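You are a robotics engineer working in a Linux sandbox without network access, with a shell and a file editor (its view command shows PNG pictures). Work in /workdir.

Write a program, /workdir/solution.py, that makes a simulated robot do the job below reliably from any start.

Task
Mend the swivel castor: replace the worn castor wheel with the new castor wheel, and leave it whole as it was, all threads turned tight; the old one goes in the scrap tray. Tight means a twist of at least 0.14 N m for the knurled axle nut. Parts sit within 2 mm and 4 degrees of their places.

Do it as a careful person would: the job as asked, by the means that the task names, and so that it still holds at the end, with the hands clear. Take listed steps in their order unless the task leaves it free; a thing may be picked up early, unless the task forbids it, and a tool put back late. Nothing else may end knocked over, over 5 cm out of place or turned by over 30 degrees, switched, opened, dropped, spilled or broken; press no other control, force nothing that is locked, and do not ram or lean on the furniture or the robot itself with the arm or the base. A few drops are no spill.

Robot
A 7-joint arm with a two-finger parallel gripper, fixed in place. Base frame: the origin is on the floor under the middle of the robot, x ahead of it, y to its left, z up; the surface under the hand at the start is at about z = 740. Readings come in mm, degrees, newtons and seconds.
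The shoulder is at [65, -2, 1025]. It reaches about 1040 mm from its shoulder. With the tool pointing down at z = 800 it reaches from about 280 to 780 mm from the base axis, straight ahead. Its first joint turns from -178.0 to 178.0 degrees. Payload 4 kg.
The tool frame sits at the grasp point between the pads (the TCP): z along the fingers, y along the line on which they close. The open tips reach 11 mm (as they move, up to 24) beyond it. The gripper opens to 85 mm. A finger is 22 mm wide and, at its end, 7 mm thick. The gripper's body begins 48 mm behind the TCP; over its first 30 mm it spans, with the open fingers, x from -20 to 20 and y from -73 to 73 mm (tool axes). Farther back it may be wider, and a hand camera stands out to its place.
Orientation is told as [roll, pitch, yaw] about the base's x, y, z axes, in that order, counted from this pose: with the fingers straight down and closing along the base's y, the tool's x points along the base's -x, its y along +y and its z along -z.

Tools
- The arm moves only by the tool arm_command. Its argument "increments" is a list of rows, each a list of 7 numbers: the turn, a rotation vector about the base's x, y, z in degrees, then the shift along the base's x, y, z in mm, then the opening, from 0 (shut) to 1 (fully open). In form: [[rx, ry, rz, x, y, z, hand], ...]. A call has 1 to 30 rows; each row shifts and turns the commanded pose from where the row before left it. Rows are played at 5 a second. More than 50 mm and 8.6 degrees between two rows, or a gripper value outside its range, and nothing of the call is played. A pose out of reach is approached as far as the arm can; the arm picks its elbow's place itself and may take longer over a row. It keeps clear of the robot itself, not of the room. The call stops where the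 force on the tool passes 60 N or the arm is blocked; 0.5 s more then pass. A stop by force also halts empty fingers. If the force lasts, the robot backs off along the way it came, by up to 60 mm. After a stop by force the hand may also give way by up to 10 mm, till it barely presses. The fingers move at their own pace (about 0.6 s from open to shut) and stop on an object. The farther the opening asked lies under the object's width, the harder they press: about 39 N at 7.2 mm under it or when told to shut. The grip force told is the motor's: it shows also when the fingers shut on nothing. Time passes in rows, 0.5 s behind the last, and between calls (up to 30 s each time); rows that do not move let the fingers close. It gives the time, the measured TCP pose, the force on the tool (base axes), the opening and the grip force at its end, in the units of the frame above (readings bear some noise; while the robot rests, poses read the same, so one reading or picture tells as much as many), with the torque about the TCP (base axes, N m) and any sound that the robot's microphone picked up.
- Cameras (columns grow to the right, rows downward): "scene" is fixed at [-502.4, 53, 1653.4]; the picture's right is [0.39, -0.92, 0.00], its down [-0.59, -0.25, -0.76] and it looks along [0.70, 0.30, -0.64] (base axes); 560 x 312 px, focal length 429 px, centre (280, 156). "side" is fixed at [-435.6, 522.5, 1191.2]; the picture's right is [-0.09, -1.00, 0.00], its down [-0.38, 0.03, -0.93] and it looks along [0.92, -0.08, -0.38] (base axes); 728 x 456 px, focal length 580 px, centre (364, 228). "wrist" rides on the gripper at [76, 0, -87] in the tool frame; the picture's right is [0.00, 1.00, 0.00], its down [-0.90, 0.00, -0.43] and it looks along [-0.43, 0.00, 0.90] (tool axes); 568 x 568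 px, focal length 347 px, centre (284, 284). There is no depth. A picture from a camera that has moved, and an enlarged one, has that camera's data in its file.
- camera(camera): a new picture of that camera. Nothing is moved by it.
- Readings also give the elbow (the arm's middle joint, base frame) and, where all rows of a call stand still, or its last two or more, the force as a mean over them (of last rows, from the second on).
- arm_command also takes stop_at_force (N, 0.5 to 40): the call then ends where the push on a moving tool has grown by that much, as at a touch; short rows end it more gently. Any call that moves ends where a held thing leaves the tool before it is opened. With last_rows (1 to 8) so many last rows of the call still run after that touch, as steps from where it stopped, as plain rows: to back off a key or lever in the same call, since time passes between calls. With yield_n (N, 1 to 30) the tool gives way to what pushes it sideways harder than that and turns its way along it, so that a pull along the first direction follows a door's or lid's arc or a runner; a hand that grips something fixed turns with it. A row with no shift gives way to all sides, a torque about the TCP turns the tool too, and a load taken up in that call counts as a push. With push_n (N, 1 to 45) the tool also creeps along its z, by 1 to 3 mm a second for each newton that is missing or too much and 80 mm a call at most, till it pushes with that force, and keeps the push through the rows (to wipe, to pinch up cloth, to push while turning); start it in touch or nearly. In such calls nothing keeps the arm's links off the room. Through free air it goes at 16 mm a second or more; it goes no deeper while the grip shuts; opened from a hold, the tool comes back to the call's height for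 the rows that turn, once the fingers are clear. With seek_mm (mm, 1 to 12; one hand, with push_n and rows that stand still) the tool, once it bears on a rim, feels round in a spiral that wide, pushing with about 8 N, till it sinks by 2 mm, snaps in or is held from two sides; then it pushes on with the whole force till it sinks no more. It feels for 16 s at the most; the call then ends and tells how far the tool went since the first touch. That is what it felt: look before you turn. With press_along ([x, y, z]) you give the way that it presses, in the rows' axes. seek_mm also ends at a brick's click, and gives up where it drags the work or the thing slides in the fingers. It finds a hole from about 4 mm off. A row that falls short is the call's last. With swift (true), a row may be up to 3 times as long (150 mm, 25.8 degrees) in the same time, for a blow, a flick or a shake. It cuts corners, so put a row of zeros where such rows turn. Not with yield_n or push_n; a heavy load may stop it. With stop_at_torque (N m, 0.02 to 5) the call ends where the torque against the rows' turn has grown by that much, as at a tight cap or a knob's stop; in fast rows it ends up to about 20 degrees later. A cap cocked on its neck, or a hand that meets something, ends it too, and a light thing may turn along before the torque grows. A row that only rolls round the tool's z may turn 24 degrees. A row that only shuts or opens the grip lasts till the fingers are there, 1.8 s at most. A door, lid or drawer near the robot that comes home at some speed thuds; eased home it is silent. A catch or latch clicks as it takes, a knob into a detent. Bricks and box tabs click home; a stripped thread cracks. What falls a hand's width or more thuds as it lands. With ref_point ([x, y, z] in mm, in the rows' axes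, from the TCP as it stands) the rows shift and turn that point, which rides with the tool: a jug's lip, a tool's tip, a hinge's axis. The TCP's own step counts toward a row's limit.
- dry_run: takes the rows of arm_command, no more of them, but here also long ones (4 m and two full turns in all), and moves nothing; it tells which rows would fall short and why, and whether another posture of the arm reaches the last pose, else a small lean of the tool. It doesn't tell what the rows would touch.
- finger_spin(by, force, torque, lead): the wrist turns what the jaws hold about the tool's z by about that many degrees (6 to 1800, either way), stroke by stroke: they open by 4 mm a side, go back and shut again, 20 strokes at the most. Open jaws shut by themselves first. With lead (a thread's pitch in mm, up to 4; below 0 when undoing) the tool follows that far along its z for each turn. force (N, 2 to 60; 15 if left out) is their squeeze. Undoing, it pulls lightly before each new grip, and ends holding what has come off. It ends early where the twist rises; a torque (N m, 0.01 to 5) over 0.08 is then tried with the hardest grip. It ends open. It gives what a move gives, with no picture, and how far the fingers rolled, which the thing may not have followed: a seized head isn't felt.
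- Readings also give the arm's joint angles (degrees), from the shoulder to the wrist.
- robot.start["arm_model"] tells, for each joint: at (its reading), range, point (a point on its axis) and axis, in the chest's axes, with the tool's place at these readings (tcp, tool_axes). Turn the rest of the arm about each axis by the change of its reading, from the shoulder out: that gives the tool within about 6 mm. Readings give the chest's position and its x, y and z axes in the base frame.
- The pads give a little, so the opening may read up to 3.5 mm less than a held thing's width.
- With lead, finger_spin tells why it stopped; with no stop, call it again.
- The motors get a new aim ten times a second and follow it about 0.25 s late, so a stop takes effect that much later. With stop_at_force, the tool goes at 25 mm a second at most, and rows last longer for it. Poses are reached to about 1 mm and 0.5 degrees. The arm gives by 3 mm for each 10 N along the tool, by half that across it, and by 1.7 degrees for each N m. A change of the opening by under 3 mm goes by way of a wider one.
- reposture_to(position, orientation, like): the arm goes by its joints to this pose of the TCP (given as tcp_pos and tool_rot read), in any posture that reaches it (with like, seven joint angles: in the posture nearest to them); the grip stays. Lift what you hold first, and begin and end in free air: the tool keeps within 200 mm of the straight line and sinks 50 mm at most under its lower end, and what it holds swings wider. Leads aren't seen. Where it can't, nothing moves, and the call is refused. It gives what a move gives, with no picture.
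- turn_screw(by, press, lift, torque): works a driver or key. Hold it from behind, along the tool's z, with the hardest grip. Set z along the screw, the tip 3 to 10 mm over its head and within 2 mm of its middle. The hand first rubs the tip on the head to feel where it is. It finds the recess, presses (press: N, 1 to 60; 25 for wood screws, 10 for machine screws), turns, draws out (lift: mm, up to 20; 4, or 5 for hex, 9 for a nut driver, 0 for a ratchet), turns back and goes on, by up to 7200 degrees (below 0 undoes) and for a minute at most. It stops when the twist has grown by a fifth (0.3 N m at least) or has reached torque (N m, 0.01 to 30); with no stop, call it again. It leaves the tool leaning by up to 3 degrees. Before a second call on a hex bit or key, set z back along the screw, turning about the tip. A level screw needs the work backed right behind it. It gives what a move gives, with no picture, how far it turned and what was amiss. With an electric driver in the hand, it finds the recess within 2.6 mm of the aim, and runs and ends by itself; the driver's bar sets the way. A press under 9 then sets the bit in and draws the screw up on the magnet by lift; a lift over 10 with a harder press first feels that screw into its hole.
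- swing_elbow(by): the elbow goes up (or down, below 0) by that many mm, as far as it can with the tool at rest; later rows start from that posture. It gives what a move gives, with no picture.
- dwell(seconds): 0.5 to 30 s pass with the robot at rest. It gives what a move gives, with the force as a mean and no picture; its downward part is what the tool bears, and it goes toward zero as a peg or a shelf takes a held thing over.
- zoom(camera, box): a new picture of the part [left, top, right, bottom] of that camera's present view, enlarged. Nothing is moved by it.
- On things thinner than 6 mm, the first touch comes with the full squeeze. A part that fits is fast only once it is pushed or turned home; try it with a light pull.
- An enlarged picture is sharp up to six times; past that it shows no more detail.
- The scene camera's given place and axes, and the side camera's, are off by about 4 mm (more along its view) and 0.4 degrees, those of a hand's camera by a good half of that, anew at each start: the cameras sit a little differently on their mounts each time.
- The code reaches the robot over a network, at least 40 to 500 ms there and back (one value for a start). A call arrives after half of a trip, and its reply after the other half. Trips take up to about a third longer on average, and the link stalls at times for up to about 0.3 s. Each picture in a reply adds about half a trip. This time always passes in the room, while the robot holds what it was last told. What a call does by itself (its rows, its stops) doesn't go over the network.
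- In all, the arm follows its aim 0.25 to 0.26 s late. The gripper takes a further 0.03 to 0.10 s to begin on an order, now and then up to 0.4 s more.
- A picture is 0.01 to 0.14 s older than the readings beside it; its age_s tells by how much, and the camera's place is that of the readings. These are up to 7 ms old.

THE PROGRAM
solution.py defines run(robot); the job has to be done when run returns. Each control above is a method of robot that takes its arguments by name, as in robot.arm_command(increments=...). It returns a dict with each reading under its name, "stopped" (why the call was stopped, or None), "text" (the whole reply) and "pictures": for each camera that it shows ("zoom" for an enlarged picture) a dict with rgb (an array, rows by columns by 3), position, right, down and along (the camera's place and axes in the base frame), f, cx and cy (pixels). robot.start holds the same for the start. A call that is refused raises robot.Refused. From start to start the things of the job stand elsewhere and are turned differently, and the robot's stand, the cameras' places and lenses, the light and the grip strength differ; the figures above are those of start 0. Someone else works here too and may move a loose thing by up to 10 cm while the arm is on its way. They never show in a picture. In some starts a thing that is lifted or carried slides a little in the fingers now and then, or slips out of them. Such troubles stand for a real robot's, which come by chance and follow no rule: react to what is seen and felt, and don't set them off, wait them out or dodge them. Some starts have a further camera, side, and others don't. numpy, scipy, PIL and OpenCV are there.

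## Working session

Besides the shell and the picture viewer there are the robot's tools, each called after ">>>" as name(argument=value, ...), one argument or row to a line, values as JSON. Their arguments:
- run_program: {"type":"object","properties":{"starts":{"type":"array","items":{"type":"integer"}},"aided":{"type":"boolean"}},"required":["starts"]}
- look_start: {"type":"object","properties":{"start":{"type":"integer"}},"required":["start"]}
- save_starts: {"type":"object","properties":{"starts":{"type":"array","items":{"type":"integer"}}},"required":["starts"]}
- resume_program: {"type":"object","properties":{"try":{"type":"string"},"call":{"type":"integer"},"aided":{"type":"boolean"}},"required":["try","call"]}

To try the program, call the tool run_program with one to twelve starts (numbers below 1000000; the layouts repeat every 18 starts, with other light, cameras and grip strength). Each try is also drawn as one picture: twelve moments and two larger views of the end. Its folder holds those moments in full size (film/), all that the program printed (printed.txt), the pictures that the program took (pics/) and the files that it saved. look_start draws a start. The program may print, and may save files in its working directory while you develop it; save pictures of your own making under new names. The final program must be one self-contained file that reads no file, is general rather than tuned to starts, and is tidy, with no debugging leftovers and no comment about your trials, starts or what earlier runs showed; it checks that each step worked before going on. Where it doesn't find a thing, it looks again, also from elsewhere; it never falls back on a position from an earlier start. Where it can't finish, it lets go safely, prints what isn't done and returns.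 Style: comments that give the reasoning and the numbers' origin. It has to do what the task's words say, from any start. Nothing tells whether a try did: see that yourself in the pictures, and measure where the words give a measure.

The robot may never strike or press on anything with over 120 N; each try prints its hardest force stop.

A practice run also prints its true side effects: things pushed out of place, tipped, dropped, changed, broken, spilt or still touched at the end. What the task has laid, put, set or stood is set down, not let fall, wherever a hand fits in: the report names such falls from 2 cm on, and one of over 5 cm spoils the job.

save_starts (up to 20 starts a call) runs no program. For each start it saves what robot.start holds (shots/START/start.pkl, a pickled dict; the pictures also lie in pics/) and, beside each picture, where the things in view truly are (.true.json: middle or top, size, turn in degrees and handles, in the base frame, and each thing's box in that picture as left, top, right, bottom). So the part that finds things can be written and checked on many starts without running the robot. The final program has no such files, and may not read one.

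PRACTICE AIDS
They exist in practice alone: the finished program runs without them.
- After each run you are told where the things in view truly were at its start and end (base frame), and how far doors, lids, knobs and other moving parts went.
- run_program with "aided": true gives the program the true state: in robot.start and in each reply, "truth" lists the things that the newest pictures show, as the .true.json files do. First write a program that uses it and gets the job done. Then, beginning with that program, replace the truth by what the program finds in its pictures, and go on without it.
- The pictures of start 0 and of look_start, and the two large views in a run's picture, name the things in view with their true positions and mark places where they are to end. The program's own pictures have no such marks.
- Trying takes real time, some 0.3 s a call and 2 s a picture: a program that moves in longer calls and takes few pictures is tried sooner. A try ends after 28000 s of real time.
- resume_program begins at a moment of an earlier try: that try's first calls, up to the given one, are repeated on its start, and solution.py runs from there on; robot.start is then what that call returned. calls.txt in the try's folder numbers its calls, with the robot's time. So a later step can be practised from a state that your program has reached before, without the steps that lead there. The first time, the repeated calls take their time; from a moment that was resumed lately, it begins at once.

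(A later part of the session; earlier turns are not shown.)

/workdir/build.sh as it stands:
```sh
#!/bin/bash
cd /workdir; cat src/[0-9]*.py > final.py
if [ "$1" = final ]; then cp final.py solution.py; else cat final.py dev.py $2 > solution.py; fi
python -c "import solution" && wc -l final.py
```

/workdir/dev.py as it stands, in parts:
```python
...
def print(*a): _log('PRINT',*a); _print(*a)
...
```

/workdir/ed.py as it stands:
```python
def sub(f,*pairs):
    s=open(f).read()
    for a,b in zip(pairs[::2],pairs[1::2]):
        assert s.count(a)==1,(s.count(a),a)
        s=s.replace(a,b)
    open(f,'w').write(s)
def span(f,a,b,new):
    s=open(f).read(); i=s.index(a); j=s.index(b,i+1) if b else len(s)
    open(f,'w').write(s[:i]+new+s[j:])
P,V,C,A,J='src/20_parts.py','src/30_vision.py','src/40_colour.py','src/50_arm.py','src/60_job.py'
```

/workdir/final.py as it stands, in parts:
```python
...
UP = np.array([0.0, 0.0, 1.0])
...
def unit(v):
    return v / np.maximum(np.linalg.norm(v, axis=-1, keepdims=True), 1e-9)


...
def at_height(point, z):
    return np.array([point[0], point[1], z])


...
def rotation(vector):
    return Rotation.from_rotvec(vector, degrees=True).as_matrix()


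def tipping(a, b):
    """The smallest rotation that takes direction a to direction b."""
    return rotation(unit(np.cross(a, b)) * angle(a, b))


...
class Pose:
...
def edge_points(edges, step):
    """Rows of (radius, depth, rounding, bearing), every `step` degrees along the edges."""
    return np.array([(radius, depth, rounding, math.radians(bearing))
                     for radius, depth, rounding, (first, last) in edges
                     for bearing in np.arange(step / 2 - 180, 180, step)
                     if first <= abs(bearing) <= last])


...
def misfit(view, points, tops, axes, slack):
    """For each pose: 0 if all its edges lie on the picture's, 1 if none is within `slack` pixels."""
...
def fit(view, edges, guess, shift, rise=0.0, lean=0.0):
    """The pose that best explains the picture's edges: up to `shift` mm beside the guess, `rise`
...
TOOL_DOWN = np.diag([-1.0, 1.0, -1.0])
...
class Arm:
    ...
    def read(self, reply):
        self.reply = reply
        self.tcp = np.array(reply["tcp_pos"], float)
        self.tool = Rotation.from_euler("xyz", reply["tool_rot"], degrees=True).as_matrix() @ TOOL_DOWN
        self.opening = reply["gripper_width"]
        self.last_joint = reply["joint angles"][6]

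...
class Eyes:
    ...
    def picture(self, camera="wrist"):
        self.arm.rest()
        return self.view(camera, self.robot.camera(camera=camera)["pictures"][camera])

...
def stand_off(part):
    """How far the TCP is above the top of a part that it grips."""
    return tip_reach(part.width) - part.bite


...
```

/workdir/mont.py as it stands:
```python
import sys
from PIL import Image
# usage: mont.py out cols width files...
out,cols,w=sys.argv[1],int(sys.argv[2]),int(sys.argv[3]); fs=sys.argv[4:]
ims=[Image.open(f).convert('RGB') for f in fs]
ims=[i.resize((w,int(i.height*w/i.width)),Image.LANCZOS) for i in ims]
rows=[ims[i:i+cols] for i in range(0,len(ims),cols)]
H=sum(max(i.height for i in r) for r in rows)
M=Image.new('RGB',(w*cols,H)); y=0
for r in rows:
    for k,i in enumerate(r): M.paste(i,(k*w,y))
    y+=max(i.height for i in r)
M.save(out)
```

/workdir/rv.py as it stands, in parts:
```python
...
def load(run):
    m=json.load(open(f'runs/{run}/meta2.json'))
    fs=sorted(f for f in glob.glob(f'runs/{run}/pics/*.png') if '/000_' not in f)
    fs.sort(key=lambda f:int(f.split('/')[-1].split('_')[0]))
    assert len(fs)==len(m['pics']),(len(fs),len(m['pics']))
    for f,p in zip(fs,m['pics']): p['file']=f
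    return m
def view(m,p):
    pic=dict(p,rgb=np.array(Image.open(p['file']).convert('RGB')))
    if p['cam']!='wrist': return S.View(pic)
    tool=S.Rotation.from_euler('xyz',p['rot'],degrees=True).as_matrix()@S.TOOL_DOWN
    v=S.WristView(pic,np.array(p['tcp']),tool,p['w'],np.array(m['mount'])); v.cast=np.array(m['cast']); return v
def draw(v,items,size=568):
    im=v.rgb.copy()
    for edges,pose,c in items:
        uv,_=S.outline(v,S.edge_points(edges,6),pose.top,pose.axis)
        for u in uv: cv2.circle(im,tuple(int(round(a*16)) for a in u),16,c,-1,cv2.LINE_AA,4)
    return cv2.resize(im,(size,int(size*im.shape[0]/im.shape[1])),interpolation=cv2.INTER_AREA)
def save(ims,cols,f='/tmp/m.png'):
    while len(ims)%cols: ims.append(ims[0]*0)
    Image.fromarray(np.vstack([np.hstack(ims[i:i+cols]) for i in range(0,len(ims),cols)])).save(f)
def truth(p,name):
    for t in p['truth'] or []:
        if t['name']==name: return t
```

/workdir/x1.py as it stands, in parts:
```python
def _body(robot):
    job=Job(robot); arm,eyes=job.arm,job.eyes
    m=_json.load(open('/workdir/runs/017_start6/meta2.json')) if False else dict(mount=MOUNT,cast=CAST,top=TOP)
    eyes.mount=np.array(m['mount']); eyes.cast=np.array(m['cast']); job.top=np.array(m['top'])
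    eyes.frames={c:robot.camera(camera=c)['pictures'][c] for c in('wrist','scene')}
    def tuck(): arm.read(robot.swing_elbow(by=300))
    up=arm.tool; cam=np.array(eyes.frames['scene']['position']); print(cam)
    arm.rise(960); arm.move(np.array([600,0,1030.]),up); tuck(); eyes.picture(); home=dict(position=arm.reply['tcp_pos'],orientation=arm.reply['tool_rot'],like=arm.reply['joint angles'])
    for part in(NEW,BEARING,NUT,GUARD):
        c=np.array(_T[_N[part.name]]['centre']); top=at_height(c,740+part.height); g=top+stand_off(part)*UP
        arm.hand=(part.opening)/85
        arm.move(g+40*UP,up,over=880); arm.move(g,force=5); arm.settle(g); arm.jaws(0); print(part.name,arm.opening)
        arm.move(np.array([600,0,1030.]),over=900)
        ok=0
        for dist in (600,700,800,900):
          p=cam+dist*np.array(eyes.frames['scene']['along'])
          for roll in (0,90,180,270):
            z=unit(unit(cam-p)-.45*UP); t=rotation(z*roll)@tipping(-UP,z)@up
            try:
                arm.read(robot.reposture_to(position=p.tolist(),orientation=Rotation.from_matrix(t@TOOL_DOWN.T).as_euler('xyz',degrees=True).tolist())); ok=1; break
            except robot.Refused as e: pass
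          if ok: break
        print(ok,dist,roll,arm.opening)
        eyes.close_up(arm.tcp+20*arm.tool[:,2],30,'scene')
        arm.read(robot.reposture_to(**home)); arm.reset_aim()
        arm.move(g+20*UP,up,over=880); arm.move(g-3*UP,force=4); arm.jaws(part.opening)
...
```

>>> resume_program(
  try="017_start6",
  call=168,
  aided=true,
)

```text
start 6: the program ran to its end; ended at 512 s after 121 calls; force stops 0; side effects: none; picture: runs/023_start6/film.png
truly, at the start (base frame, mm): new castor wheel middle [534.0, 93.0, 754.0], turned -94.0 degrees; thread guard middle [630.0, -50.0, 803.0], turned -90.0 degrees; hub cap middle [630.0, -50.0, 817.0], turned -90.0 degrees; worn castor wheel middle [630.0, -50.0, 783.0], turned -90.0 degrees; castor scrap top [600.0, -264.0, 744.0], turned -87.0 degrees; purple gift box middle [630.0, 305.0, 757.0], turned -90.0 degrees
truly, at the end (base frame, mm): new castor wheel middle [534.0, 93.0, 754.0], turned -94.0 degrees; wheel bearing middle [721.0, 39.0, 747.0], turned -90.0 degrees; thread guard middle [520.0, -11.0, 745.0], turned -90.0 degrees; knurled axle nut middle [462.0, -101.0, 746.0], turned -172.0 degrees; hub cap middle [658.0, 61.0, 749.0], turned -90.0 degrees; worn castor wheel middle [601.0, -257.0, 758.0], turned -90.0 degrees; scrap tray middle [600.0, -264.0, 756.0], turned -87.0 degrees; purple gift box middle [630.0, 305.0, 757.0], turned -90.0 degrees; castor leaflet middle [929.0, -49.0, 873.0], turned -87.0 degrees
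[ 260.7  471.6 1426.3]
new wheel 34.6
0 900 270 34.6
bearing 25.9
0 900 270 25.9
axle nut 0.1
0 900 270 0.1
thread guard 34.9
0 900 270 34.9
calls 57 clock 511.5 grip 23.4
```

```bash
cd /workdir && python - <<'EOF'
from ed import *
span('x1.py','        ok=0','        eyes.close_up','''        ok=0
        for z in ([0,.95,.3],[.2,.95,.2],[.2,.95,0]):
          p=np.array([500,110,1190.]); z=unit(np.array(z))
          for roll in (0,90,180,270):
            t=rotation(z*roll)@tipping(-UP,z)@up
            try:
                arm.read(robot.reposture_to(position=p.tolist(),orientation=Rotation.from_matrix(t@TOOL_DOWN.T).as_euler('xyz',degrees=True).tolist(),like=[-20,20,0,80,0,80,0])); ok=1; break
            except robot.Refused as e: err=str(e)
          if ok: break
        print(ok or err,z,roll,arm.opening)
''')
sub('x1.py','''        c=np.array(_T''','''        eyes.picture(); c=np.array(_T''')
EOF
./build.sh dev x1.py
```

```text
1119 final.py
```

>>> resume_program(
  try="017_start6",
  call=168,
  aided=true,
)

```text
start 6: the program ran to its end; ended at 543 s after 101 calls; force stops 0; side effects: none; picture: runs/024_start6/film.png
truly, at the start (base frame, mm): new castor wheel middle [534.0, 93.0, 754.0], turned -94.0 degrees; thread guard middle [630.0, -50.0, 803.0], turned -90.0 degrees; hub cap middle [630.0, -50.0, 817.0], turned -90.0 degrees; worn castor wheel middle [630.0, -50.0, 783.0], turned -90.0 degrees; castor scrap top [600.0, -264.0, 744.0], turned -87.0 degrees; purple gift box middle [630.0, 305.0, 757.0], turned -90.0 degrees
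truly, at the end (base frame, mm): new castor wheel middle [535.0, 93.0, 754.0], turned -94.0 degrees; wheel bearing middle [721.0, 39.0, 747.0], turned -90.0 degrees; thread guard middle [520.0, -9.0, 745.0], turned -89.0 degrees; knurled axle nut middle [462.0, -101.0, 746.0], turned -172.0 degrees; hub cap middle [658.0, 61.0, 749.0], turned -90.0 degrees; worn castor wheel middle [601.0, -257.0, 758.0], turned -90.0 degrees; scrap tray middle [600.0, -264.0, 756.0], turned -87.0 degrees; purple gift box middle [630.0, 305.0, 757.0], turned -90.0 degrees; castor leaflet middle [929.0, -49.0, 873.0], turned -87.0 degrees
[ 260.7  471.6 1426.3]
new wheel 34.0
1 [0.21 0.98 0.  ] 0 34.0
bearing 26.1
1 [0.21 0.98 0.  ] 0 26.1
axle nut 0.0
1 [0.21 0.98 0.  ] 0 0.0
thread guard 34.9
1 [0.21 0.98 0.  ] 0 34.9
calls 69 clock 542.9 grip 23.6
```

```bash
cd /workdir && python mont.py /tmp/m.png 2 600 runs/024_start6/pics/*zoom.png $(ls runs/024_start6/pics/*wrist.png | sed -n 3p); grep -n "nut" runs/017_start6/log.txt | sed -n 5,12p | cut -c1-200
```

```text
162:      sight axle nut (3, 4, 5) OK sup 0.91 [ 541.91 -120.54  786.55] tilt 1.7 | truth [542.0, -120.0, 781.0] [775.0, 788.0] 2
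170:      sight axle nut (10, 3, 0, 0.6) OK sup 0.91 [ 542.04 -122.35  751.94] tilt 0.0 | truth [542.0, -122.0, 746.0] [740.0, 752.0] 0
171:      sight axle nut (10,) OK sup 0.91 [ 542.04 -122.37  751.91] tilt 0.0 | truth [542.0, -122.0, 746.0] [740.0, 752.0] 0
356:      sight axle nut (10, 3, 0, 0.6) OK sup 0.91 [ 542.   -122.34  751.85] tilt 0.0 | truth [542.0, -122.0, 746.0] [740.0, 752.0] 0
357:      sight axle nut (10,) OK sup 0.91 [ 542.   -122.31  751.91] tilt 0.0 | truth [542.0, -122.0, 746.0] [740.0, 752.0] 0
361:      sight axle nut (4, 3, 0, 0.6) OK sup 0.92 [ 542.34 -122.34  751.83] tilt 0.0 | truth [542.0, -122.0, 746.0] [740.0, 752.0] 0
362:      sight axle nut (4,) OK sup 0.93 [ 542.34 -122.29  751.91] tilt 0.0 | truth [542.0, -122.0, 746.0] [740.0, 752.0] 0
370:      sight axle nut (3, 4, 5) OK sup 0.89 [630.82 -48.65 840.57] tilt 0.5 | truth [631.0, -49.0, 835.0] [828.0, 841.0] 0
```

View /tmp/m.png

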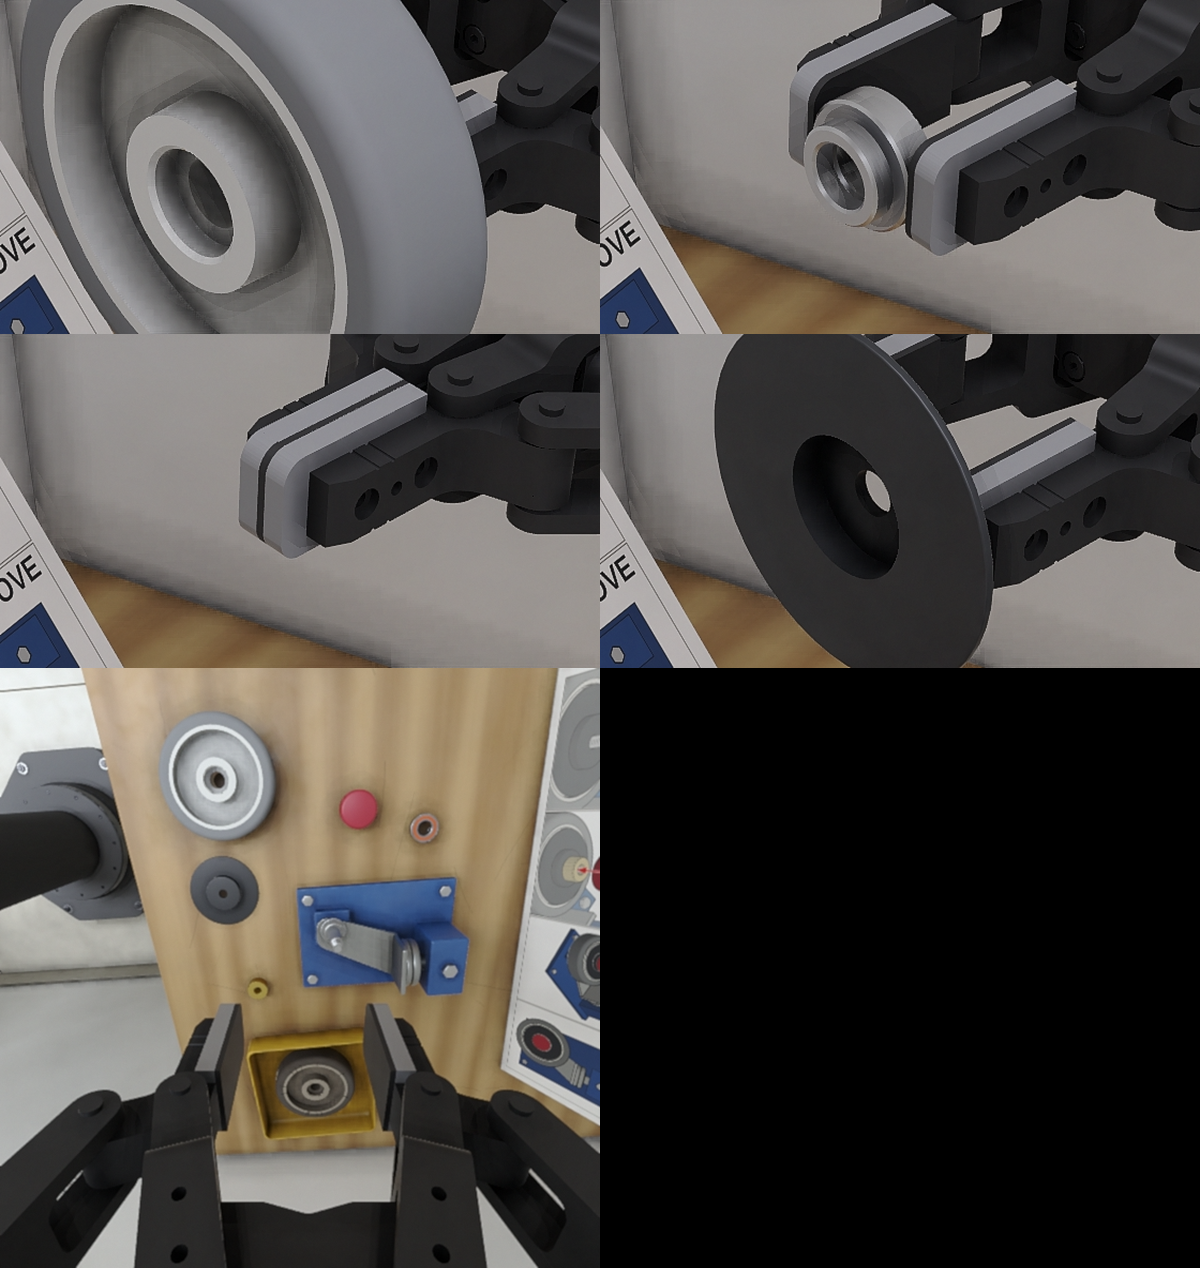

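```bash
cd /workdir && cat > t15.py <<'EOF'
from rv import *
ALL,NEAR,FAR=S.ALL,S.NEAR,S.FAR
def refine(v,edges,g,shift,rise,lean):
    for it in range(3):
        g=S.fit(v,edges,g,shift,rise,lean); shift,rise,lean=1,min(rise,1),min(lean,2)
        new=[];rep=[]
        for k,(r,d,ro,arc) in enumerate(edges):
            best=None
            for dr in np.arange(-1.5,1.6,.1):
                for dd in ([0] if d==0 or arc==NEAR and k<2 else np.arange(-1.5,1.6,.25)):
                    pts=S.edge_points([(r+dr,d+dd,ro,arc)],6)
                    c=S.misfit(v,pts,g.top,g.axis,3)+.03*(abs(dr)+abs(dd))
                    if best is None or c<best[0]: best=(c,round(r+dr,2),round(d+dd,2))
            new.append((best[1],best[2],ro,arc)); rep.append(tuple(float(round(b,2)) for b in best))
        edges=new
    print(g,rep); return edges,g
ims=[]
m=load('024_start6'); zs=[p for p in m['pics'] if 'zoom' in p['file']]
for p,part,edges in((zs[1],S.BEARING,[(9.4,0,0,ALL),(7.3,0,0,ALL),(6.4,.8,0,(60,180)),(10,5.5,0,NEAR),(12.9,5.5,0,(0,110)),(12.9,12.3,0,NEAR)]),
                    (zs[3],S.GUARD,[(35.8,0,0,ALL),(13.8,0,0,ALL),(4.4,7.5,0,ALL)])):
    v=view(m,p); tool=S.Rotation.from_euler('xyz',p['rot'],degrees=True).as_matrix()@S.TOOL_DOWN
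    g=S.Pose(np.array(p['tcp'])+(S.stand_off(part)+part.height)*tool[:,2],tool[:,2])
    e,g=refine(v,edges,g,8,6,4); ims.append(draw(v,[(e,g,(0,255,0))],700))
ims=[np.hstack(ims)]; row=[]
for run in('020_start102','020_start111'):
    m=load(run); ps=[p for p in m['pics'] if 'zoom' in p['file'] and 'look' in p['who'] and truth(p,'hub cap') and truth(p,'hub cap')['tilt']>170]
    for p in ps[:2]:
        v=view(m,p); g=S.Pose(S.at_height(truth(p,'hub cap')['centre'],757.4),S.UP)
        e,g=refine(v,[(16.9,0,0,ALL),(16.9,14,2.5,NEAR),(13,0,0,ALL)],g,2,0,0); row.append(draw(v,[(e,g,(0,255,0))],350))
ims.append(np.hstack(row)); save(ims,1)
EOF
python t15.py
```

```text
Pose(top=array([ 504.6 ,  148.39, 1196.42]), axis=array([ 0.21,  0.98, -0.01]), support=np.float64(0.7272727272727273)) [(0.32, 9.2, 0.0), (0.26, 7.0, 0.0), (0.05, 6.4, 0.55), (0.04, 10.5, 6.5), (0.16, 12.1, 5.25), (0.44, 12.4, 13.05)]
Pose(top=array([ 507.73,  140.93, 1192.71]), axis=array([0.2 , 0.98, 0.  ]), support=np.float64(0.8106995884773662)) [(0.3, 35.7, 0.0), (0.05, 13.9, 0.0), (0.18, 4.5, 7.25)]
Pose(top=array([698.22,  19.99, 757.4 ]), axis=array([0., 0., 1.]), support=np.float64(0.7355769230769231)) [(0.29, 16.9, 0.0), (0.69, 19.1, 14.0), (0.11, 13.3, 0.0)]
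Pose(top=array([698.43,  20.07, 757.4 ]), axis=array([0., 0., 1.]), support=np.float64(0.5096153846153846)) [(0.42, 16.7, 0.0), (0.73, 14.4, 14.0), (0.43, 13.2, 0.0)]
Pose(top=array([655.03, -64.44, 757.4 ]), axis=array([0., 0., 1.]), support=np.float64(0.9759615384615384)) [(0.04, 16.9, 0.0), (0.1, 16.9, 14.0), (0.05, 13.3, 0.0)]
Pose(top=array([654.96, -63.94, 757.4 ]), axis=array([0., 0., 1.]), support=np.float64(0.9903846153846154)) [(0.06, 16.8, 0.0), (0.07, 16.9, 14.0), (0.06, 13.3, 0.0)]
```

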